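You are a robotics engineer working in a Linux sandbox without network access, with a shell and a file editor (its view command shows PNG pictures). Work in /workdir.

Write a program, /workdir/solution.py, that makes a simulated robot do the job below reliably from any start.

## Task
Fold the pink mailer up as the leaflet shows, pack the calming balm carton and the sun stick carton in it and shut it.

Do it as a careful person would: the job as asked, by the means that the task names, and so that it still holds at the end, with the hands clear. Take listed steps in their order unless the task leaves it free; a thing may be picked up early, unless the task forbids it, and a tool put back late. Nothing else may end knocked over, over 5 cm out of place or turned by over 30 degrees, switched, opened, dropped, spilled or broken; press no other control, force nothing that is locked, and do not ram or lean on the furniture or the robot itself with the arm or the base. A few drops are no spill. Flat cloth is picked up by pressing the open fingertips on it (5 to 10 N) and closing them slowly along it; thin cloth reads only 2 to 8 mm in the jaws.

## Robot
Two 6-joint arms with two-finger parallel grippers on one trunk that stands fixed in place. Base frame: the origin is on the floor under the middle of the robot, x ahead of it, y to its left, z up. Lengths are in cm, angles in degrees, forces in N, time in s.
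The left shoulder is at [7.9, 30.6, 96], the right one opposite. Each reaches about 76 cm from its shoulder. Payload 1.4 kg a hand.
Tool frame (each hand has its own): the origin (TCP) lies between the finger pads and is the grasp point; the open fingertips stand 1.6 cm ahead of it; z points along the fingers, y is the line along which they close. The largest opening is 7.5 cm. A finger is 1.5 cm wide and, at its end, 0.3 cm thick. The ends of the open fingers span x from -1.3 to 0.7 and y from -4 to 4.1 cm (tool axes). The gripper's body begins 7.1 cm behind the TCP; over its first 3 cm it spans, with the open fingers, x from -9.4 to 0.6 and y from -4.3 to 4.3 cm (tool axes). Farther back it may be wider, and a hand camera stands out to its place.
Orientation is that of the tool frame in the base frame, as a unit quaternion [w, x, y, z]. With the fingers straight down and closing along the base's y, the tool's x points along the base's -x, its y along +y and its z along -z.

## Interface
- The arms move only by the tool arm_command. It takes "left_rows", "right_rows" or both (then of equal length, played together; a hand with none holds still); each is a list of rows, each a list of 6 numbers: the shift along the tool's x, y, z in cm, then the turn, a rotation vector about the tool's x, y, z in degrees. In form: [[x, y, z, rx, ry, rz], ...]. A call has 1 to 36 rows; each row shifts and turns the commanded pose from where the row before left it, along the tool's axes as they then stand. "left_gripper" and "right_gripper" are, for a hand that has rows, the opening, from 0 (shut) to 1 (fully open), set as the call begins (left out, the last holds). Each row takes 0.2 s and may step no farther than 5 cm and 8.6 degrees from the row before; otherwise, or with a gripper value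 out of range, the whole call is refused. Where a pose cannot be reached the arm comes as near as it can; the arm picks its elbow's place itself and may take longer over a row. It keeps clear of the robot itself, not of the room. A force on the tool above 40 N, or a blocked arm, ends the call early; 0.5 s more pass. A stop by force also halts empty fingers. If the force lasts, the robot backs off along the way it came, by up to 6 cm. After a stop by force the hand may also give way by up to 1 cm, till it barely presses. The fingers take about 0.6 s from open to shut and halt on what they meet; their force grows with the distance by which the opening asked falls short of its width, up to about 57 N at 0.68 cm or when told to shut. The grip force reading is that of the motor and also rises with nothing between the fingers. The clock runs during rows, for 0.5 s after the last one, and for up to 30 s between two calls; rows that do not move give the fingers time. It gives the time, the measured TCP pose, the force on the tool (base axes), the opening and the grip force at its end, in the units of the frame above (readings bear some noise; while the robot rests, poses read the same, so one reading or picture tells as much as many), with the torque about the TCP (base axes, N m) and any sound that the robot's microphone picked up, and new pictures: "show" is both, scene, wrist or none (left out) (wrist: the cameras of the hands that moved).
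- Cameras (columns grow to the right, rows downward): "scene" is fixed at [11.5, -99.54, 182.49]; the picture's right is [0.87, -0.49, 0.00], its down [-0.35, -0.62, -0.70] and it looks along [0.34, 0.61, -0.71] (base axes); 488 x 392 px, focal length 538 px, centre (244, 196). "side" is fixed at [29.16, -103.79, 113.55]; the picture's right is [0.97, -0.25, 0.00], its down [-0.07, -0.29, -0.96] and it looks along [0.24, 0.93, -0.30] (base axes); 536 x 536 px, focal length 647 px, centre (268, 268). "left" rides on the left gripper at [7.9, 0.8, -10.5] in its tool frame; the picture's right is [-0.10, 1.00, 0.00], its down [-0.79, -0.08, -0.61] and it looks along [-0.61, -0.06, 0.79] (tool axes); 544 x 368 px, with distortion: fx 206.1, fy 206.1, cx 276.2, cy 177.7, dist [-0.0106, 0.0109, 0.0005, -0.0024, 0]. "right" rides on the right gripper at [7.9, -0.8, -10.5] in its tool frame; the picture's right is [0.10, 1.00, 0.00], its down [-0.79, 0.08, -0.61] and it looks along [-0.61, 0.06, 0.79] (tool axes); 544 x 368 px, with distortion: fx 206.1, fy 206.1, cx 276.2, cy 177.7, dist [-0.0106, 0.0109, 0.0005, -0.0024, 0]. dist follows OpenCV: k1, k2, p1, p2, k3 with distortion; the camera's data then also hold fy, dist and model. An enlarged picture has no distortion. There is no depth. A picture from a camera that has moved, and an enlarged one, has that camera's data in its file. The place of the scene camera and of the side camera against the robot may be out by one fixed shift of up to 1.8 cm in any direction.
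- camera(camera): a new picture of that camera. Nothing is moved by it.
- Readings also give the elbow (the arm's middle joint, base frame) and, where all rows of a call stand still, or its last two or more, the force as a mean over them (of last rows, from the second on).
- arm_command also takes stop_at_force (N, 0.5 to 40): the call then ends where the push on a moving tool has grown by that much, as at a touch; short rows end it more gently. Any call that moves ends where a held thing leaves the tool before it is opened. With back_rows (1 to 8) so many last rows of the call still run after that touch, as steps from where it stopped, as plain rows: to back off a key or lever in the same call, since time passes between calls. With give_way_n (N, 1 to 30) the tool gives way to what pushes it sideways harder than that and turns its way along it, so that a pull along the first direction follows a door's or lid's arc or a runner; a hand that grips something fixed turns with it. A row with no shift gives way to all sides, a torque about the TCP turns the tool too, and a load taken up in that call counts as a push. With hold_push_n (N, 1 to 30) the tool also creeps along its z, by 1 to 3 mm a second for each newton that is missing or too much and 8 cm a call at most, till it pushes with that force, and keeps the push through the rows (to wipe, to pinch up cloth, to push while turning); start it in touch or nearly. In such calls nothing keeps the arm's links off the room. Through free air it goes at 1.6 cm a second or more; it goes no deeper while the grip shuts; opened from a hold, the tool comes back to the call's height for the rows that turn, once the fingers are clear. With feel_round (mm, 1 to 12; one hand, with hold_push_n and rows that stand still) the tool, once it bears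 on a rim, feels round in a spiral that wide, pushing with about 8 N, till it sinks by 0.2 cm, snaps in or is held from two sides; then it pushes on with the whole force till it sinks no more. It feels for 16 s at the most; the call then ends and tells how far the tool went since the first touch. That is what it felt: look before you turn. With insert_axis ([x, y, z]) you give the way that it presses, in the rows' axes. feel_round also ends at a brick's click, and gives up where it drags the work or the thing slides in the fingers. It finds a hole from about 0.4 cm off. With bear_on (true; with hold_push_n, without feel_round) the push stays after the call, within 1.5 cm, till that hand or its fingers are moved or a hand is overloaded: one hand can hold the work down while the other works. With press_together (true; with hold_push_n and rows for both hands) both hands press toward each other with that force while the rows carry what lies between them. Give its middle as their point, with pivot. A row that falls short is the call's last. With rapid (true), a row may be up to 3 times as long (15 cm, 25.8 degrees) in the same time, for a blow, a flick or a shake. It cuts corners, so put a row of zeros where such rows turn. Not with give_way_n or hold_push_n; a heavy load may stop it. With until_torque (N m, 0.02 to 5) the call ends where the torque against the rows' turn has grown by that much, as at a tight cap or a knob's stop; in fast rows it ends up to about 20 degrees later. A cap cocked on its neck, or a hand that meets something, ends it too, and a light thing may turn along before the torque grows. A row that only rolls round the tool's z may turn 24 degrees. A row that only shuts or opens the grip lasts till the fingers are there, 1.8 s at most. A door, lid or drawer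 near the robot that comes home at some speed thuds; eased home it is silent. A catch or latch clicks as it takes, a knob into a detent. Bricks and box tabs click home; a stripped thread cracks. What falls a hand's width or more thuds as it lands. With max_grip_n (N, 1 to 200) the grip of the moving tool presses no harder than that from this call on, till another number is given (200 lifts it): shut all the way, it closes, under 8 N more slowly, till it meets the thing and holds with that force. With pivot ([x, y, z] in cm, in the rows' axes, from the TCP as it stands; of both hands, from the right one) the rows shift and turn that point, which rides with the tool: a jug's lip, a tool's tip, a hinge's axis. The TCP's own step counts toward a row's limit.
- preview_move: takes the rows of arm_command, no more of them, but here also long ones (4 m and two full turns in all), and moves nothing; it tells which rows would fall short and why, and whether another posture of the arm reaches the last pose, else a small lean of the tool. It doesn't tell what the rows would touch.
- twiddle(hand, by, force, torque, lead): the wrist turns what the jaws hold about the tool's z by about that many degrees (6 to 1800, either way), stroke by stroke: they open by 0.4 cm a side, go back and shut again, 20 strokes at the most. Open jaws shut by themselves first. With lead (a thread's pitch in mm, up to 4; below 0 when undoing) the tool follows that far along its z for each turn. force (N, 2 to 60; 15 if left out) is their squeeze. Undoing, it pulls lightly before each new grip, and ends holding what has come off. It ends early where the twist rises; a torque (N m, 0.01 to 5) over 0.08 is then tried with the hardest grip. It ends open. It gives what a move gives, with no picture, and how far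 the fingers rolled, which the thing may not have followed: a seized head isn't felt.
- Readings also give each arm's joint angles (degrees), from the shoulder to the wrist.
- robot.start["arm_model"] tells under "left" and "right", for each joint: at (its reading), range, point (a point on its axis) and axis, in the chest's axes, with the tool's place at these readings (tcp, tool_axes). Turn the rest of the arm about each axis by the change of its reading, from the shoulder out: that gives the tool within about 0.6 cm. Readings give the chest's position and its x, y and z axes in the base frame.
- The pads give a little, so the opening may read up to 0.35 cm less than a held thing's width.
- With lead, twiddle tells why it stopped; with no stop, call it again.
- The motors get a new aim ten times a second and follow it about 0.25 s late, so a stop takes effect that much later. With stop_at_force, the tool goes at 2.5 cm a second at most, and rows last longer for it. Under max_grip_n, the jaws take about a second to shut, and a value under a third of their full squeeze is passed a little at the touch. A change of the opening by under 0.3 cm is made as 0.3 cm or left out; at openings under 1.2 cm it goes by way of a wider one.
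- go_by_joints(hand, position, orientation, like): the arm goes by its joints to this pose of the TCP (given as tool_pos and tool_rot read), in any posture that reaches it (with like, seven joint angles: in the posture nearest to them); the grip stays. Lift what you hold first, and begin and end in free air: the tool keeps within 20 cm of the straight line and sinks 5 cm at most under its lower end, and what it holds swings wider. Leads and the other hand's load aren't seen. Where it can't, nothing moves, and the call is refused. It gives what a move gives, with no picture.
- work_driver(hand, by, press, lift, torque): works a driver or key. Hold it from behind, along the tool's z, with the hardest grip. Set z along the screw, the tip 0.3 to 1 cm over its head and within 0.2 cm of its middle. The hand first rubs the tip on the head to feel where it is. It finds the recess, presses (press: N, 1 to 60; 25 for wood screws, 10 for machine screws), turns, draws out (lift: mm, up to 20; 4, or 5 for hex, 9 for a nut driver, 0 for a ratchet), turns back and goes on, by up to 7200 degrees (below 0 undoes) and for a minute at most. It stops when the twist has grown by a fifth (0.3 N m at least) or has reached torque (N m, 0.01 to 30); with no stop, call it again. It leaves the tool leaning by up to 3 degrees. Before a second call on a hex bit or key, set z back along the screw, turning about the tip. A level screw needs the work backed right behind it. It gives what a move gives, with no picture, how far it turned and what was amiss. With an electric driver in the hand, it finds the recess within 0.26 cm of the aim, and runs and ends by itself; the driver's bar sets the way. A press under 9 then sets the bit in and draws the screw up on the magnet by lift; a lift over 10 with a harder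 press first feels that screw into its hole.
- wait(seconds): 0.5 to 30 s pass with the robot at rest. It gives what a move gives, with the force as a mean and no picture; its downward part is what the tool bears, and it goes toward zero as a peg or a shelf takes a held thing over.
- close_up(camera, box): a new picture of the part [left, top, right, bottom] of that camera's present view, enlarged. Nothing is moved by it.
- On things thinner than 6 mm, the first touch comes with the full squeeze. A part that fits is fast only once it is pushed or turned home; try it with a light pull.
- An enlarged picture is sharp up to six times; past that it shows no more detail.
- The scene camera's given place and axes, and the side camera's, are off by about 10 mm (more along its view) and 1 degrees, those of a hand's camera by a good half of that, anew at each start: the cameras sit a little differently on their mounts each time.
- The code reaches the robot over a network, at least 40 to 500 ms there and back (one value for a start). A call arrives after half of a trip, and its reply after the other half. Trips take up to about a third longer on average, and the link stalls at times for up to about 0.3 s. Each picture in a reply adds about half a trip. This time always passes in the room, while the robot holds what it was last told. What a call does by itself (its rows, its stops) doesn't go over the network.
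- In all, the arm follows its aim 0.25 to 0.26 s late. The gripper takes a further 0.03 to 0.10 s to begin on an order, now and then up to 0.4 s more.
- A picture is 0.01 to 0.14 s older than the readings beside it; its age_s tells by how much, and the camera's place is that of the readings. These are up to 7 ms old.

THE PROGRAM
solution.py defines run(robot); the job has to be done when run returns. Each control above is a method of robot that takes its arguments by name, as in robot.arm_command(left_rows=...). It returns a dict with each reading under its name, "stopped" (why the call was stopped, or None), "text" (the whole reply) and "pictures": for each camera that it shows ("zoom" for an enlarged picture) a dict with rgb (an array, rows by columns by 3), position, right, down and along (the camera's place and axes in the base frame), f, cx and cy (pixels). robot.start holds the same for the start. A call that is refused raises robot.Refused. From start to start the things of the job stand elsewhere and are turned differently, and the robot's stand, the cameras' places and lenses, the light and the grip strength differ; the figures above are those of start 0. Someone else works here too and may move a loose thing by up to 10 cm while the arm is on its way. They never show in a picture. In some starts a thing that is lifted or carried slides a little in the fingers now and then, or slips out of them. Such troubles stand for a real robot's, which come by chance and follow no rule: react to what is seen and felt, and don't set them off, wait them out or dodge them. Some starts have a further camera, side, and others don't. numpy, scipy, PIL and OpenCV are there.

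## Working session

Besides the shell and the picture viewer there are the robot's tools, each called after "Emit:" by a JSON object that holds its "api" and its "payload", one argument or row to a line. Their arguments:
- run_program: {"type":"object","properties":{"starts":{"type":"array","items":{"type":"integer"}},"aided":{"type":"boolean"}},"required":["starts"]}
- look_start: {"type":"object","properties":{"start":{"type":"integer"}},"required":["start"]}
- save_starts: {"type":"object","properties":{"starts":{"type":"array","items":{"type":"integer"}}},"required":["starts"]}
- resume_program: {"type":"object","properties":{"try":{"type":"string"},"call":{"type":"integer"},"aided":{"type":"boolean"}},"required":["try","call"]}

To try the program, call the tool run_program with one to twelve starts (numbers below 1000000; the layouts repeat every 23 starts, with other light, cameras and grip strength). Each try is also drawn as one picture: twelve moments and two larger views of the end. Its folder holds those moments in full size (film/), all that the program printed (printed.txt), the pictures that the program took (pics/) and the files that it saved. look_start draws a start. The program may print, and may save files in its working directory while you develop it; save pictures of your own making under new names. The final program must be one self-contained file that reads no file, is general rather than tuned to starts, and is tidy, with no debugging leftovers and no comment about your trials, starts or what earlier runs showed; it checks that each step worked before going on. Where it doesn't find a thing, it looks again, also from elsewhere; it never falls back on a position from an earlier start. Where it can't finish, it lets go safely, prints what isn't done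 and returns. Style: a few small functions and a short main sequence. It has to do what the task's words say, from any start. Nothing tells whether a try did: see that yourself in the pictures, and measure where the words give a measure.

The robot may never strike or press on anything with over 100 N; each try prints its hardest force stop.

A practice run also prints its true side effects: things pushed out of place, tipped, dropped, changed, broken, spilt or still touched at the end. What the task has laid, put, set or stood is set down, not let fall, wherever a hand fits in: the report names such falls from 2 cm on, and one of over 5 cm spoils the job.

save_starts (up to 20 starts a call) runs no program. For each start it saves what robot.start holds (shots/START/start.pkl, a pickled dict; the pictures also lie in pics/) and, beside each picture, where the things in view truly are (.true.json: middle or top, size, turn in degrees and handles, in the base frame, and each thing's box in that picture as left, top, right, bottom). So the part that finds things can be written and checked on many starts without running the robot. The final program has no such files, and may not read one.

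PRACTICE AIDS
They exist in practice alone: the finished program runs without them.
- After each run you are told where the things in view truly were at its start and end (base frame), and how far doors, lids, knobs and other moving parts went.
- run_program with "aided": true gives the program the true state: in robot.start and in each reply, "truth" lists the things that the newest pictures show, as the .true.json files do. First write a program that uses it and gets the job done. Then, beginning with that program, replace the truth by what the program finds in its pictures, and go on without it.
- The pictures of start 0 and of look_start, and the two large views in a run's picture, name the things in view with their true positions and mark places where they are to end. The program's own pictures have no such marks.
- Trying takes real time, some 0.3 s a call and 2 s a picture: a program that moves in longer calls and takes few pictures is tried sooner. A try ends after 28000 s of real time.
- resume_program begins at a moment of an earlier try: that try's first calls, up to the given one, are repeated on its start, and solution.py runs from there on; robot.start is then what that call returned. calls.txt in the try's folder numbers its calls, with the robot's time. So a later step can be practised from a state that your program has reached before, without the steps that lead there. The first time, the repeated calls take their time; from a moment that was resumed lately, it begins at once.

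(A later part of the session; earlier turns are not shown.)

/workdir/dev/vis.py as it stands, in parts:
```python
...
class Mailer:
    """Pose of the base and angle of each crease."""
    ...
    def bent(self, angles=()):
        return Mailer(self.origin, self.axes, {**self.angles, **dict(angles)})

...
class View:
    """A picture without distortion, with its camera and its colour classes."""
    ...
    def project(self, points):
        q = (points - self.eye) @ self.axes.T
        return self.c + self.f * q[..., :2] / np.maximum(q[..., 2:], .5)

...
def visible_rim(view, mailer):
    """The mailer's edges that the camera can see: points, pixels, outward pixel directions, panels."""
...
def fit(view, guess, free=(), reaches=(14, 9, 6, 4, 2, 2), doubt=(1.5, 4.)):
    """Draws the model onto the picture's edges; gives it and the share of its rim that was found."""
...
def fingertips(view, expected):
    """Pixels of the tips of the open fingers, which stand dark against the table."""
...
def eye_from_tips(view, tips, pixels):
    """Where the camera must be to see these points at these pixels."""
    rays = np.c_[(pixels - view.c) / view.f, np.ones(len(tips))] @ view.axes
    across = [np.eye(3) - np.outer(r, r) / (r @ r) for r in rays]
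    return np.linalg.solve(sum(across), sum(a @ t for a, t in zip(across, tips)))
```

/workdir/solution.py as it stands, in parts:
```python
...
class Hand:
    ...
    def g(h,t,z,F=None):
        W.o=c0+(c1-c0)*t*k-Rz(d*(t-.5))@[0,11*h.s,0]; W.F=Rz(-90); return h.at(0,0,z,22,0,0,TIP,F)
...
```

```bash
cd /workdir
cat > dev/head.py <<'E'
import cv2
import numpy as np
from numpy.linalg import norm
from scipy.spatial.transform import Rotation

A = np.array
TABLE = 74.
UP = A([0, 0, 1.])


def sin(a):
    return np.sin(np.radians(a))


def cos(a):
    return np.cos(np.radians(a))


def rv(vector):
    """Rotation matrix of a rotation vector in degrees."""
    return Rotation.from_rotvec(np.radians(vector)).as_matrix()


def vr(matrix):
    return np.degrees(Rotation.from_matrix(matrix).as_rotvec())


def Rz(a):
    return rv([0, 0, a])


def heading(axes):
    return np.degrees(np.arctan2(axes[1, 0], axes[0, 0]))


def wrap(a, period=360):
    return (a + period / 2) % period - period / 2


class Trouble(Exception):
    """A step that did not work."""


E
cat > dev/arm.py <<'E'


# ---------------------------------------------------------------- the hands
TIP = A([.05, 0, 1.6])                                  # end of the shut fingers, tool axes
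DOWN = A([[0, -1, 0], [-1, 0, 0], [0, 0, -1.]])         # fingers down, camera toward the mailer's front
STIFFNESS = (75, 75, 75, 10, 10, 10)                    # N m / rad, from the shoulder to the wrist


class Cell:
    """The robot, its last readings and what is known of the mailer."""

    def __init__(self, robot):
        self.robot, self.reading, self.mailer = robot, robot.start, None
        self.hands = self.left, self.right = Hand(self, 'left'), Hand(self, 'right')

    def move(self, ways, grips=(), step=3., turn=7., **options):
        """Takes hands along lists of poses; False if a force or a limit cut that short."""
        rows = {hand: hand.rows(way, step, turn) for hand, way in ways.items()}
        count = max(map(len, rows.values()))
        options.update({hand.name + '_gripper': width / 7.5 for hand, width in dict(grips).items()})
        for i in range(0, count, 36):
            self.reading = self.robot.arm_command(**options, **{
                hand.name + '_rows': (r + [[0.] * 6] * (count - len(r)))[i:i + 36] for hand, r in rows.items()})
            if self.reading['stopped'] or 'out of reach' in self.reading['text']:
                for hand in ways:
                    hand.aim = hand.read()
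                return False
        return True


class Hand:
    """Places are given for the right hand in the mailer's frame; the left hand mirrors them."""

    def __init__(self, cell, name):
        self.cell, self.name, self.side = cell, name, 1 if name == 'right' else -1
        self.aim = self.read()
        self.mount, self.skew, self.lift = np.zeros(3), np.eye(3), 0.     # errors of camera and readings

    def read(self):
        w, *xyz = self.cell.reading[self.name + '_tool_rot']
        return A(self.cell.reading[self.name + '_tool_pos'], float), Rotation.from_quat([*xyz, w]).as_matrix()

    def width(self):
        return self.cell.reading[self.name + '_grip_width']

    def true(self):
        """The tool's pose, corrected by what the camera has shown."""
        p, R = self.read()
        return p + R @ TIP + self.lift * UP - R @ self.skew @ TIP, R @ self.skew

    def where(self, point=TIP):
        (p, R), m = self.true(), self.cell.mailer
        return (p + R @ (A(point) * [1, self.side, 1]) - m.origin) @ m.axes * [self.side, 1, 1]

    def joints(self, p, R):
        """A point on each joint's axis and its direction, with the tool at this pose."""
        hub = A([6, -30 * self.side, 96.])
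        wrist = p - R @ [4.4, 0, 16.6]
        out = (wrist - hub) * [1, 1, 0] / norm((wrist - hub)[:2])
        across = np.cross(UP, out)
        link = R[:, 2] - across * (across @ R[:, 2])
        link /= norm(link)
        shoulder, forearm_end = hub + 2 * out, wrist - 7.4 * link
        span = forearm_end - shoulder
        bend = np.arccos(np.clip((span @ span + 26.4 ** 2 - 25.2 ** 2) / (2 * 26.4 * norm(span)), -1, 1))
        elbow = shoulder + 26.4 * rv(-np.degrees(bend) * across) @ span / norm(span)
        return [(hub, UP), (shoulder, across), (elbow, across), (forearm_end, across),
                (wrist, np.cross(link, across)), (wrist, R[:, 2])]

    def pose(self, x, y, z, lean=0, pitch=0, spin=0, point=TIP, push=(0, 0, 0), frame=None):
        """The aim that puts a point of the fingers at this place, pushing there with this force.
        The hand leans to its own side by lean and toward the mailer's front by pitch."""
        frame = frame or self.cell.mailer
        axes, point = frame.axes * [self.side, 1, 1], A(point) * [1, self.side, 1]
        R = axes @ rv([pitch, 0, 0]) @ rv([0, lean, 0]) @ Rz(spin) @ DOWN * [1, self.side, 1]
        tip = frame.origin + axes @ [x, y, z] - self.lift * UP + R @ (TIP - point)
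        R = R @ self.skew.T
        shift, twist = np.zeros(3), np.zeros(3)
        for (on, axis), k in zip(self.joints(tip - R @ TIP, R), STIFFNESS):
            give = axis @ np.cross(tip + R @ (point - TIP) - on, axes @ push) / 100 / k
            shift, twist = shift + give * np.cross(axis, tip - on), twist + give * axis
        R = rv(np.degrees(twist)) @ R
        return tip + shift - R @ TIP, R

    def rows(self, way, step, turn):
        rows, (p, R) = [], self.aim
        for goal, facing in way:
            twist = vr(R.T @ facing)
            count = int(max(norm(goal - p) / step, norm(twist) / turn)) + 1
            for _ in range(count):
                rows.append([float(v) for v in (*R.T @ (goal - p) / count, *twist / count)])
                R = R @ rv(twist / count)
            p = goal
        self.aim = p, R
        return rows

    def move(self, *way, grip=None, **options):
        return self.cell.move({self: way}, {} if grip is None else {self: grip}, **options)

    def above(self, height):
        p, R = self.read()
        return p + height * UP, R

    def view(self):
        """A picture from the hand's camera, with the camera where it truly is."""
        view = View(self.cell.robot.camera(camera=self.name)['pictures'][self.name])
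        (p, R), (q, S) = self.read(), self.true()
        view.eye = q + S @ R.T @ (view.eye + self.mount @ view.axes - p)
        view.axes = view.axes @ R @ S.T
        return view

    def find_mount(self):
        """The camera's true place on the hand follows from where it sees the open fingertips."""
        self.mount = np.zeros(3)
        view, (p, R), half = self.view(), self.true(), self.width() / 2 + .15
        tips = p + A([[.65, -half, 1.6], [.65, half, 1.6]]) @ R.T
        pixels = fingertips(view, view.project(tips))
        if pixels is not None:
            self.mount = view.axes @ (eye_from_tips(view, tips, pixels) - view.eye)
        return pixels is not None and norm(self.mount) < 3

    def adopt(self, seen):
        """Takes the mailer as seen; any tilt or height of it is an error of this hand's readings."""
        (p, R), level = self.true(), rv(np.degrees(np.cross(seen.axes[:, 2], UP)))
        tip = p + R @ TIP
        origin = tip + level @ (seen.origin - tip)
        self.skew, self.lift = self.skew @ R.T @ level @ R, self.lift + TABLE - origin[2]
        self.cell.mailer = Mailer([*origin[:2], TABLE], Rz(heading(level @ seen.axes)), seen.angles)
E
cat > dev/dbg.py <<'E'

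import pickle
np.set_printoptions(precision=1, suppress=True, linewidth=200)
LOG=[]; SEEN={}
SH={'front wall':'F','back wall':'B','lid':'L','tuck flap':'T'}
ORDER='F B L T lG rG lFE rFE lBE rBE lO lW lI rO rW rI'.split()
LONG={'F':'front','B':'back','L':'lid','T':'tuck'}
for s,n in(('l','left '),('r','right ')): LONG.update({s+k:n+v for k,v in dict(G='wing',FE='front ear',BE='back ear',O='outer',W='top',I='inner').items()})
def short(n):
    n=n[12:]
    if n in SH: return SH[n]
    s,r=n.split(' ',1); return s[0]+{'front ear':'FE','back ear':'BE','outer wall':'O','wall top':'W','inner wall':'I','lid wing':'G'}[r]
def thing(r,n):
    t=[t for t in r.get('truth') or [] if t['name']==n]; return t[0] if t else None
def now(r): return {short(t['name']):t['now'] for t in r.get('truth') or [] if 'now' in t}
def state(r):
    d=now(r); m=thing(r,'pink mailer'); o=''
    if m:
        k=(*m['centre'][:2],m['yaw'],m.get('tilt'))
        if np.abs(A(k)-SEEN.get('m',0)).max()>.25: o='M%.1f,%.1f y%.0f t%s '%k; SEEN['m']=k
    o+=' '.join('%s=%.0f'%(k,d[k]) for k in ORDER if k in d and abs(d[k]-SEEN.get(k,0))>.9)
    SEEN.update({k:v for k,v in d.items() if abs(v-SEEN.get(k,0))>.9}); return '# '+o
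class Spy:
    def __init__(s,r): s.r=r; s.start=r.start; s.Refused=r.Refused; s.n=0; s.pic=r.start; s.angles={LONG[k]:v for k,v in now(r.start).items()}
    def __getattr__(s,k):
        def f(**a):
            r=getattr(s.r,k)(**a); s.n+=1; t=r.get('text','')
            if r.get('pictures'): s.pic=r; s.angles.update({LONG[k]:v for k,v in now(r).items()})
            bad=[l[:5]+l[l.find('('):] for l in t.split('\n') if 'out of reach' in l]
            if r.get('stopped') or bad: print('  !!',s.n,(r.get('stopped') or '')[:100],bad)
            for l in t.split('\n'):
                if 'sound' in l or 'hear' in l or 'click' in l: print('  ~',s.n,l[:120])
            return r
        return f
def truth_mailer(c):
    t=thing(c.robot.pic,'pink mailer'); return Mailer([*t['centre'][:2],74],Rz(t['yaw']),c.robot.angles)
def peek(h,tag='',point=TIP,take=False,scene=False):
    c=h.cell; v=h.view(); g=c.mailer.bent(c.robot.angles); m,q=fit(v,g,doubt=(1.,2.)); p,R=h.true(); st=state(c.robot.pic)
    LOG.append((c.robot.n,tag,h.name,c.robot.pic,v.eye,v.axes,g.origin,g.axes,dict(c.robot.angles)))
    at=(p+R@(A(point)*[1,h.side,1])-m.origin)@m.axes*[h.side,1,1]
    if tag: print(c.robot.n,tag,h.name[0],'[%.2f %.1f %.2f]'%tuple(at),'read',h.where(point),'F',(A(c.reading[h.name+'_ft_force'])@m.axes*[h.side,1,1]).round().astype(int),'q%.1f'%q,st)
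    if take: h.adopt(m)
    if scene: c.robot.camera(camera='side' if 'side' in c.robot.start.get('pictures',{'side':1}) else 'scene')
    return at
def dump(): pickle.dump(LOG,open('log.pkl','wb'))
FWD=Mailer([0,0,74],Rz(-90))
def home(h): return h.pose(27,31,18,frame=FWD)
def begin(robot):
    c=Cell(Spy(robot)); c.move({h:[h.above(3),home(h)] for h in c.hands},{h:7.5 for h in c.hands})
    for h in c.hands:
        h.find_mount()
    c.robot.camera(camera='scene'); t=c.mailer=truth_mailer(c)
    for h in c.hands:
        v=h.view(); m,q=fit(v,t.bent(c.robot.angles),reaches=(20,14,9,6,4,2,2)); h.adopt(m); R=h.true()[1]
        h.skew=h.skew@R.T@Rz(wrap(heading(t.axes)-heading(c.mailer.axes)))@R
        print(h.name,'mount',h.mount,'skew',vr(h.skew),'lift %.2f q%.2f'%(h.lift,q))
    c.mailer=t.bent(c.robot.angles)
    return c,c.left,c.right
E
cat > dev/b.sh <<'E'
cd /workdir; cat dev/head.py dev/vis.py dev/arm.py dev/dbg.py dev/ops.py dev/$1 > solution.py; python3 -c "exec(open('solution.py').read())"
E
cat > dev/vt.py <<'E'
for f in 'head vis arm dbg'.split(): exec(open('/workdir/dev/%s.py'%f).read())
import sys,json,time; sys.path.insert(0,'/workdir/dev'); from mont import mont
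def draw(v,m,col=(0,255,0),im=None,k=1):
    if im is None: im=cv2.resize(v.rgb[...,::-1].astype(np.uint8),None,fx=k,fy=k,interpolation=cv2.INTER_CUBIC)
    for p in visible_rim(v,m)[1]: cv2.circle(im,tuple(np.int32(np.round((p+.5)*k-.5))),0 if k==1 else 1,col,-1)
    return im
def entry(e):
    n,tag,h,r,eye,axes,o,ax,ang=e; v=View(r['pictures'][h]); v.eye,v.axes=eye,axes; return v,Mailer(o,ax,ang)
E
cat > dev/ops.py <<'E'
def pin(h,x,y,lean=40,pitch=5,z=.3,f=10,tag='pin'):
    h.move(h.pose(x,y,z+4,lean,pitch),grip=0); peek(h,take=True)
    h.move(h.pose(x,y,z+.1,lean,pitch),h.pose(x,y,z+.1,lean,pitch,push=(0,0,-f)),step=1)
def unpin(h,d=9): h.move(h.above(.5),h.above(d),step=2)
E
cat > dev/e10.py <<'E'
def test(h,edge,y,name,lean,pitch,down,push):
    T=(.65 if pitch>3 else -.55 if pitch<-3 else .05,-3.75,1.6); g=lambda x,z,F=(0,0,0):h.pose(x,y,z,lean,pitch,0,T,F); x0=edge+.7
    h.move(g(x0,1.5),grip=7.5); peek(h,'',T,True)
    h.move(g(x0,.5),g(x0,0,(0,0,-down-1)),step=1); a=peek(h,'',T)
    h.move(g(edge,0,(-down*.7,0,-down)),g(edge,0,(-push-down*.7,0,-down)),step=.4); b=peek(h,'',T); L=edge-(8.48 if 'E' in name else 7.72)
    out=[]
    for z in (.3,.9):
        h.move(g(edge,z,(-push,0,1)),step=.4); p=peek(h,'',T); out.append('%.2f %.2f e%.2f'%(p[0]-edge,p[2],L*sin(now(h.cell.robot.pic)[name])))
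    print(name,(lean,pitch,down,push),'touch %.2f %.2f push %.2f %.2f |'%(a[0]-edge,a[2],b[0]-edge,b[2]),' | '.join(out))
    h.move(g(x0+.5,2),step=2)
def run(robot):
    c,L,R=begin(robot)
    pin(L,1,2); R.move(R.pose(15,8.8,5))
    for lean,pitch,down,push in ((8,0,1,6),(8,0,3,6),(8,0,3,3),(8,0,3,9),(3,0,3,5),(15,0,3,5),(25,0,3,5),(8,12,3,5),(8,-10,3,5),(-1,0,3,5)):
        test(R,13.7,8.5,'rBE',lean,pitch,down,push)
    dump()
E
sh dev/b.sh e10.py
```

```text
(no output)
```

Emit:
{"api": "run_program", "payload": {
  "starts": [21],
  "aided": true
}}

```text
start 21: the program ran to its end; ended at 133 s after 120 calls; force stops 0; side effects: care box is still touched; picture: runs/022_start21/film.png
truly, at the start (base frame, cm): pink mailer middle [33.1, 8.2, 74.1], turned -102.0 degrees; calming balm carton middle [50.4, 34.7, 74.9], turned -177.0 degrees; pink mailer inside top [33.5, 8.1, 74.3], turned -102.0 degrees; sun stick carton middle [37.8, -24.7, 74.9], turned 82.0 degrees; pink mailer right wall top middle [29.8, -7.0, 74.1], turned to 0.0 degrees (shut 90.0, open 0.0); pink mailer right outer wall middle [30.6, -3.6, 74.1], turned to -0.0 degrees (shut 90.0, open 0.0); pink mailer right inner wall middle [29.1, -10.3, 74.1], turned to 0.0 degrees (shut 90.0, open 0.0); pink mailer right front ear middle [22.3, -0.7, 74.1], turned to -0.0 degrees (shut 90.0, open 0.0); pink mailer right back ear middle [39.2, -4.4, 74.1], turned to 0.0 degrees (shut 90.0, open 0.0); pink mailer front wall middle [24.6, 10.0, 74.1], turned to 0.0 degrees (shut 90.0, open 0.0); pink mailer back wall middle [41.7, 6.3, 74.1], turned to -0.0 degrees (shut 90.0, open 0.0); pink mailer right lid wing middle [48.1, -5.4, 74.1], turned to 0.0 degrees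 (shut 90.0, open 0.0); pink mailer lid middle [50.2, 4.4, 74.1], turned to -0.0 degrees (shut 90.0, open 0.0); pink mailer left front ear middle [27.0, 20.8, 74.1], turned to -0.0 degrees (shut 90.0, open 0.0); pink mailer left outer wall middle [35.7, 19.9, 74.1], turned to -0.0 degrees (shut 90.0, open 0.0); pink mailer left back ear middle [43.9, 17.1, 74.1], turned to 0.0 degrees (shut 90.0, open 0.0)
truly, at the end (base frame, cm): pink mailer middle [33.3, 8.4, 74.1], turned -101.0 degrees; calming balm carton middle [50.4, 34.7, 74.9], turned -177.0 degrees; pink mailer inside top [33.7, 8.3, 74.3], turned -101.0 degrees; sun stick carton middle [37.8, -24.7, 74.9], turned 82.0 degrees; pink mailer right back ear middle [39.6, -4.1, 74.2], turned to 1.0 degrees (shut 90.0, open 0.0); pink mailer back wall middle [41.9, 6.7, 74.1], turned to -0.0 degrees (shut 90.0, open 0.0); pink mailer right outer wall middle [30.9, -3.4, 74.2], turned to 0.0 degrees (shut 90.0, open 0.0); pink mailer right lid wing middle [48.5, -4.8, 74.2], turned to 0.0 degrees (shut 90.0, open 0.0); pink mailer right wall top middle [30.3, -6.8, 74.2], turned to -0.0 degrees (shut 90.0, open 0.0); pink mailer left outer wall middle [35.6, 20.2, 74.2], turned to 0.0 degrees (shut 90.0, open 0.0); pink mailer front wall middle [24.7, 10.1, 74.2], turned to 0.0 degrees (shut 90.0, open 0.0); pink mailer left back ear middle [43.9, 17.5, 74.2], turned to 0.0 degrees (shut 90.0, open 0.0); pink mailer right inner wall middle [29.6, -10.1, 74.2], turned to -0.0 degrees (shut 90.0, open 0.0); pink mailer left wall top middle [36.3, 23.6, 74.2], turned to -0.0 degrees (shut 90.0, open 0.0); pink mailer left front ear middle [26.9, 20.9, 74.2], turned to 0.0 degrees (shut 90.0, open 0.0); pink mailer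 lid middle [50.4, 5.0, 74.2], turned to 0.0 degrees (shut 90.0, open 0.0)
truly, parts that move: pink mailer right wall top turns from 90 (shut) to 0 (open) degrees: 0 at the start, 0 to 0 on the way, -0 at the end; pink mailer right outer wall turns from 90 (shut) to 0 (open) degrees: -0 at the start, -0 to -0 on the way, 0 at the end; pink mailer right inner wall turns from 90 (shut) to 0 (open) degrees: 0 at the start, 0 to 0 on the way, -0 at the end; pink mailer right front ear turns from 90 (shut) to 0 (open) degrees: -0 at the start, -0 to -0 on the way, 0 at the end; pink mailer right back ear turns from 90 (shut) to 0 (open) degrees: 0 at the start, 0 to 2 on the way, 1 at the end; pink mailer front wall turns from 90 (shut) to 0 (open) degrees: 0 at the start, 0 to 0 on the way, 0 at the end; pink mailer back wall turns from 90 (shut) to 0 (open) degrees: -0 at the start, -0 to -0 on the way, -0 at the end; pink mailer right lid wing turns from 90 (shut) to 0 (open) degrees: 0 at the start, 0 to 0 on the way, 0 at the end
left mount [-0.7 -0.3  1.3] skew [-2.  -0.4  2.2] lift 0.12 q0.86
right mount [-0.  -0.4  1.9] skew [ 1.6 -0.3  2.7] lift 0.58 q0.94
rBE (8, 0, 1, 6) touch 0.86 0.27 push -0.06 0.28 | -0.05 0.32 e0.00 | -0.06 0.53 e0.18
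rBE (8, 0, 3, 6) touch 0.83 0.29 push -0.05 0.31 | -0.04 0.28 e0.03 | -0.07 0.30 e0.04
rBE (8, 0, 3, 3) touch 0.79 0.28 push -0.04 0.30 | -0.01 0.35 e0.05 | -0.06 0.47 e0.15
rBE (8, 0, 3, 9) touch 0.81 0.29 push -0.07 0.31 | -0.05 0.37 e0.07 | -0.03 0.33 e0.07
rBE (3, 0, 3, 5) touch 0.82 0.26 push -0.06 0.28 | -0.04 0.27 e0.02 | -0.06 0.30 e0.04
rBE (15, 0, 3, 5) touch 0.87 0.30 push -0.05 0.38 | -0.03 0.39 e0.03 | -0.06 0.52 e0.17
rBE (25, 0, 3, 5) touch 0.95 0.28 push -0.02 0.44 | -0.00 0.40 e0.02 | 0.01 0.49 e0.07
rBE (8, 12, 3, 5) touch 1.14 0.27 push -0.05 0.29 | -0.02 0.28 e0.05 | -0.04 0.33 e0.06
rBE (8, -10, 3, 5) touch 0.70 0.32 push -0.09 0.34 | -0.07 0.37 e0.05 | -0.08 0.49 e0.05
rBE (-1, 0, 3, 5) touch 0.74 0.60 push -0.03 0.47 | -0.07 0.57 e0.09 | -0.05 0.55 e0.09
```

```bash
cd /workdir; ls; ls dev; cat dev/head.py dev/vis.py
```

```text
dev
m0.png
m1.png
ortho.png
pics
runs
shots
solution.py
start0
a2.py
a3.py
a4.py
a5.py
a6.py
arm.py
b.sh
base0.py
base1.py
dbg.py
e1.py
e10.py
e2.py
e3.py
e4.py
e5.py
e6.py
e7.py
e8.py
e9.py
head.py
mont.py
ops.py
t.py
vis.py
vt.py
import cv2
import numpy as np
from numpy.linalg import norm
from scipy.spatial.transform import Rotation

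A = np.array
TABLE = 74.
UP = A([0, 0, 1.])


def sin(a):
    return np.sin(np.radians(a))


def cos(a):
    return np.cos(np.radians(a))


def rv(vector):
    """Rotation matrix of a rotation vector in degrees."""
    return Rotation.from_rotvec(np.radians(vector)).as_matrix()


def vr(matrix):
    return np.degrees(Rotation.from_matrix(matrix).as_rotvec())


def Rz(a):
    return rv([0, 0, a])


def heading(axes):
    return np.degrees(np.arctan2(axes[1, 0], axes[0, 0]))


def wrap(a, period=360):
    return (a + period / 2) % period - period / 2


class Trouble(Exception):
    """A step that did not work."""


# ---------------------------------------------------------------- the blank
# Mailer frame: origin on the table under the base's middle, x to its right, y toward the lid.
HALF = 0.15                                             # half the board's thickness


def both_halves(half):
    return half + [(-x, y) for x, y in half[::-1]]


def blank_panels():
    """name: (parent, a point on the crease, direction away from it, outline as it lies flat)"""
    panels = {
        'base': (None, (0, 0), (0, 1), both_halves([(8.83, -5.65), (8.83, 5.65)])),
        'front': ('base', (0, -5.65), (0, -1), both_halves(
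            [(8.48, -5.65), (8.48, -11.85), (1.05, -11.85), (.85, -11.25), (.35, -10.85)])),
        'back': ('base', (0, 5.65), (0, 1), both_halves([(8.48, 5.65), (8.48, 11.95)])),
        'lid': ('back', (0, 11.95), (0, 1), both_halves([(7.72, 11.95), (7.72, 22.91)])),
        'tuck': ('lid', (0, 22.91), (0, 1), both_halves(
            [(7.2, 22.91), (7.2, 26.25), (6.9, 27.4), (6.05, 28.25), (4.9, 28.55)]))}
    ear = [(8.48, 6), (13.35, 6), (13.7, 6.35), (13.7, 10.2), (11.15, 11.6), (8.48, 11.75)]
    tab = [(21.85, 1.8), (22.15, 1.95), (22.15, 4.05), (21.85, 4.2), (21.85, 5.13), (15.82, 5.42)]
    for side, s in (('right ', 1), ('left ', -1)):
        for name, parent, x, outline in (
                ('wing', 'lid', 7.72, [(7.72, 12.25), (9.2, 12.65), (10.2, 13.3), (11.3, 14.4),
                                       (13.05, 16.9), (13.05, 20.4), (7.72, 22.25)]),
                ('back ear', 'back', 8.48, ear),
                ('front ear', 'front', 8.48, [(x, -y) for x, y in ear]),
                ('outer', 'base', 8.83, [(8.83, -5.83), (15.13, -5.83), (15.13, 5.83), (8.83, 5.83)]),
                ('top', side + 'outer', 15.13, [(15.13, -5.42), (15.82, -5.42), (15.82, 5.42), (15.13, 5.42)]),
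                ('inner', side + 'top', 15.82, tab + [(x, -y) for x, y in tab[::-1]])):
            panels[side + name] = (parent, (s * x, 0), (s, 0), [(s * u, v) for u, v in outline])
    return panels


PANELS = blank_panels()
NAMES = list(PANELS)
SLOTS = [[(s * 7.92, e * 1.8), (s * 8.4, e * 1.8), (s * 8.4, e * 4.17), (s * 7.92, e * 4.17)]
         for s in (1, -1) for e in (1, -1)]


def panel_at(xy, chart=[]):
    """Index of the panel at these points of the flat blank, -1 beside it."""
    if not chart:
        chart.append(np.full((1200, 1200), -1, np.int16))
        for i, outline in [*enumerate(p[3] for p in PANELS.values()), *((-1, s) for s in SLOTS)]:
            cv2.fillPoly(chart[0], [np.int32(np.round((A(outline) + 30) * 20))], i)
    cell = np.clip(np.round((xy + 30) * 20), 0, 1199).astype(int)
    return chart[0][cell[..., 1], cell[..., 0]]


def rim_points():
    """Points along all outlines: place, outward direction, panel, panel beyond it (or -1)."""
    found = []
    for i, outline in [*enumerate(p[3] for p in PANELS.values()), *((0, s) for s in SLOTS)]:
        for a, b in zip(A(outline), np.roll(outline, -1, 0)):
            length = norm(b - a)
            out = A([b[1] - a[1], a[0] - b[0]]) / length
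            for t in (np.arange(round(length / .5)) + .5) / max(round(length / .5), 1):
                p = a + t * (b - a)
                out = out if panel_at(p - .1 * out) == i else -out
                found.append([*p, *out, i, panel_at(p + .1 * out)])
    found = A(found)
    return found[:, :2], found[:, 2:4], found[:, 4].astype(int), found[:, 5].astype(int)


RIM, RIM_OUT, RIM_OF, RIM_NEXT = rim_points()


def carries(a, b):
    return b is not None and (a == b or carries(a, PANELS[b][0]))


CARRIES = {a: A([carries(a, b) for b in NAMES]) for a in NAMES}


class Mailer:
    """Pose of the base and angle of each crease."""

    def __init__(self, origin, axes, angles=()):
        self.origin, self.axes = A(origin, float), A(axes)
        self.angles = {**dict.fromkeys(NAMES, 0.), **dict(angles)}

    def bent(self, angles=()):
        return Mailer(self.origin, self.axes, {**self.angles, **dict(angles)})

    def frames(self):
        """Per panel: the rotation and shift that take its flat mid-plane into the room."""
        turn, shift = [self.axes], [self.origin + HALF * self.axes[:, 2]]
        for name in NAMES[1:]:
            parent, at, (u, v), _ = PANELS[name]
            k, at, c, s = NAMES.index(parent), A([*at, 0]), cos(self.angles[name]), sin(self.angles[name])
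            bend = A([[v * v + c * u * u, 0, -s * u], [0, u * u + c * v * v, -s * v], [s * u, s * v, c]])
            turn.append(turn[k] @ bend)
            shift.append(shift[k] + turn[k] @ (at - bend @ at))
        return A(turn), A(shift)


# ---------------------------------------------------------------- pictures
class View:
    """A picture without distortion, with its camera and its colour classes."""

    def __init__(self, picture):
        rgb, self.f, self.c = picture['rgb'], picture['f'], A([picture['cx'], picture['cy']])
        self.eye = A(picture['position'], float)
        self.axes = A([picture['right'], picture['down'], picture['along']])
        if picture.get('dist') is not None:
            lens = A([[self.f, 0, self.c[0]], [0, picture['fy'], self.c[1]], [0, 0, 1]])
            ideal = A([[self.f, 0, self.c[0]], [0, self.f, self.c[1]], [0, 0, 1]])
            rgb = cv2.undistort(rgb, lens, A(picture['dist']), None, ideal)
        self.rgb = cv2.GaussianBlur(rgb.astype(np.float32), (0, 0), .7)
        r, g, b = np.log(self.rgb + 8).transpose(2, 0, 1)
        self.red, self.blue, self.bright = r - g, b - g, self.rgb.max(2)
        self.known = cv2.dilate(np.uint8(self.bright > 55), np.ones((5, 5)))
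        self.known = cv2.erode(self.known, np.ones((9, 9)), borderValue=0).astype(np.float32)
        ramp = lambda v, a, b: np.clip((v - a) / (b - a), 0, 1)
        self.pink = ramp(self.red, .12, .22) * ramp(self.blue, -.3, -.08) * ramp(self.bright, 45, 70)
        self.colour = np.dstack([.6 * r, 1.5 * self.red, 1.5 * self.blue])

    def project(self, points):
        q = (points - self.eye) @ self.axes.T
        return self.c + self.f * q[..., :2] / np.maximum(q[..., 2:], .5)

    def sample(self, layer, px):
        px = px.astype(np.float32)
        return cv2.remap(layer, px[..., 0], px[..., 1], cv2.INTER_LINEAR)


def visible_rim(view, mailer):
    """The mailer's edges that the camera can see: points, pixels, outward pixel directions, panels."""
    turn, shift = mailer.frames()
    eye = np.einsum('kij,ki->kj', turn, view.eye - shift)
    face = np.sign(eye[:, 2])
    pts = np.einsum('nij,nj->ni', turn[RIM_OF][:, :, :2], RIM) + shift[RIM_OF]
    out = np.einsum('nij,nj->ni', turn[RIM_OF][:, :, :2], RIM_OUT)
    up = turn[RIM_OF][:, :, 2] * face[RIM_OF, None]
    along, ray, cut = np.cross(up, out), pts - view.eye, RIM_NEXT < 0
    across = np.cross(ray, along)
    across *= np.sign((across * out).sum(1, keepdims=True)) / norm(across, axis=1, keepdims=True)
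    pts = pts + HALF * np.where(cut[:, None], up, across)
    keep = cut | ((face[RIM_OF] != face[RIM_NEXT]) & (face[RIM_OF] < 0))
    keep &= (np.abs((up * ray).sum(1)) > .12 * norm(ray, axis=1)) & (ray @ view.axes[2] > 2)
    pts, along, across, of, nxt = pts[keep], along[keep], across[keep], RIM_OF[keep], RIM_NEXT[keep]
    local = np.einsum('kij,nki->nkj', turn, pts[:, None] - shift)
    t = (eye[:, 2] - HALF * face) / (eye[:, 2] - local[..., 2] + 1e-9)
    hit = panel_at(eye[:, :2] + np.clip(t, 0, 1)[..., None] * (local[..., :2] - eye[:, :2]))
    own = (of[:, None] == np.arange(len(NAMES))) | (nxt[:, None] == np.arange(len(NAMES)))
    hidden = ((t > 0) & (t < .99) & (hit == np.arange(len(NAMES))) & ~own).any(1)
    px = view.project(pts)
    normal = (view.project(pts + .1 * along) - px) @ A([[0, 1], [-1, 0]])
    normal *= np.sign((normal * (view.project(pts + .1 * across) - px)).sum(1, keepdims=True))
    normal /= norm(normal, axis=1, keepdims=True) + 1e-9
    keep = ~hidden & (view.sample(view.known, px[None])[0] > .9)
    return pts[keep], px[keep], normal[keep], of[keep]


def edge_strength(view, px, normal, reach):
    """How much each offset along the normals looks like the end of a pink face."""
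    line = px[:, None] + np.arange(-reach - 2, reach + 3)[:, None] * normal[:, None]
    colour, pink, known = (view.sample(v, line) for v in (view.colour, view.pink, view.known))
    step = norm(colour[:, 3:-1] - colour[:, 1:-3], axis=2) + .5 * (pink[:, 1:-3] - pink[:, 3:-1])
    return np.clip(step, 0, None) * pink[:, :-4] * known[:, 2:-2]


def fit(view, guess, free=(), reaches=(14, 9, 6, 4, 2, 2), doubt=(1.5, 4.)):
    """Draws the model onto the picture's edges; gives it and the share of its rim that was found."""
    m, moved = guess.bent(), np.zeros(6 + len(free))
    prior = 1 / A([doubt[0]] * 3 + [np.radians(doubt[1])] * 3 + [np.radians(12)] * len(free)) ** 2
    for reach in np.repeat(reaches, 2):
        pts, px, normal, of = visible_rim(view, m)
        if len(pts) < 20:
            return guess, 0.
        offsets = np.arange(-reach - 1, reach + 2)
        strength = edge_strength(view, px, normal, reach + 1)
        best = 1 + (strength * np.exp(-.5 * (offsets / reach) ** 2))[:, 1:-1].argmax(1)
        lo, top, hi = (strength[np.arange(len(pts)), best + k] for k in (-1, 0, 1))
        miss = offsets[best] + np.clip(.5 * (hi - lo) / np.maximum(2 * top - lo - hi, 1e-3), -.5, .5)
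        q = (pts - view.eye) @ view.axes.T
        grad = np.c_[normal, -(normal * q[:, :2]).sum(1) / q[:, 2]] * (view.f / q[:, 2:]) @ view.axes
        columns = [grad, np.cross(pts - m.origin, grad)]
        turn, shift = m.frames()
        for name in free:
            k, (_, at, (u, v), _) = NAMES.index(name), PANELS[name]
            lever = np.cross(pts - shift[k] - turn[k] @ [*at, 0], grad)
            columns.append((lever @ (turn[k] @ [v, -u, 0]) * CARRIES[name][of])[:, None])
        J, step = np.hstack(columns), np.zeros(len(moved))
        for _ in range(4):
            w = np.clip(top / .5, 0, 1) ** 2 / (1 + ((miss - J @ step) / (.3 + reach / 4)) ** 2) ** 2 / 4
            step = np.linalg.solve(J.T * w @ J + np.diag(prior), J.T * w @ miss - prior * moved)
        moved += step
        m = Mailer(m.origin + step[:3], rv(np.degrees(step[3:6])) @ m.axes, m.angles)
        for name, d in zip(free, np.degrees(step[6:])):
            m.angles[name] += d
    return m, np.mean((top > .15) & (np.abs(miss) < 1.3))


def fingertips(view, expected):
    """Pixels of the tips of the open fingers, which stand dark against the table."""
    found = []
    for u, v in expected:
        cols, rows = np.meshgrid(np.arange(u - 40, u + 40, .25), np.arange(v - 40, v + 50, .25))
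        patch = view.sample(view.bright, np.dstack([cols, rows]))
        dark, light = np.percentile(patch, [5, 70])
        _, blobs = cv2.connectedComponents(np.uint8(patch < .6 * dark + .4 * light))
        finger = blobs == np.bincount(blobs[-1], minlength=2)[1:].argmax() + 1
        if not finger.any() or finger[0].any():
            return None
        top = np.flatnonzero(finger.any(1))[0]
        found.append([cols[top:top + 16][finger[top:top + 16]].mean(), rows[top, 0]])
    return A(found)


def eye_from_tips(view, tips, pixels):
    """Where the camera must be to see these points at these pixels."""
    rays = np.c_[(pixels - view.c) / view.f, np.ones(len(tips))] @ view.axes
    across = [np.eye(3) - np.outer(r, r) / (r @ r) for r in rays]
    return np.linalg.solve(sum(across), sum(a @ t for a, t in zip(across, tips)))
```

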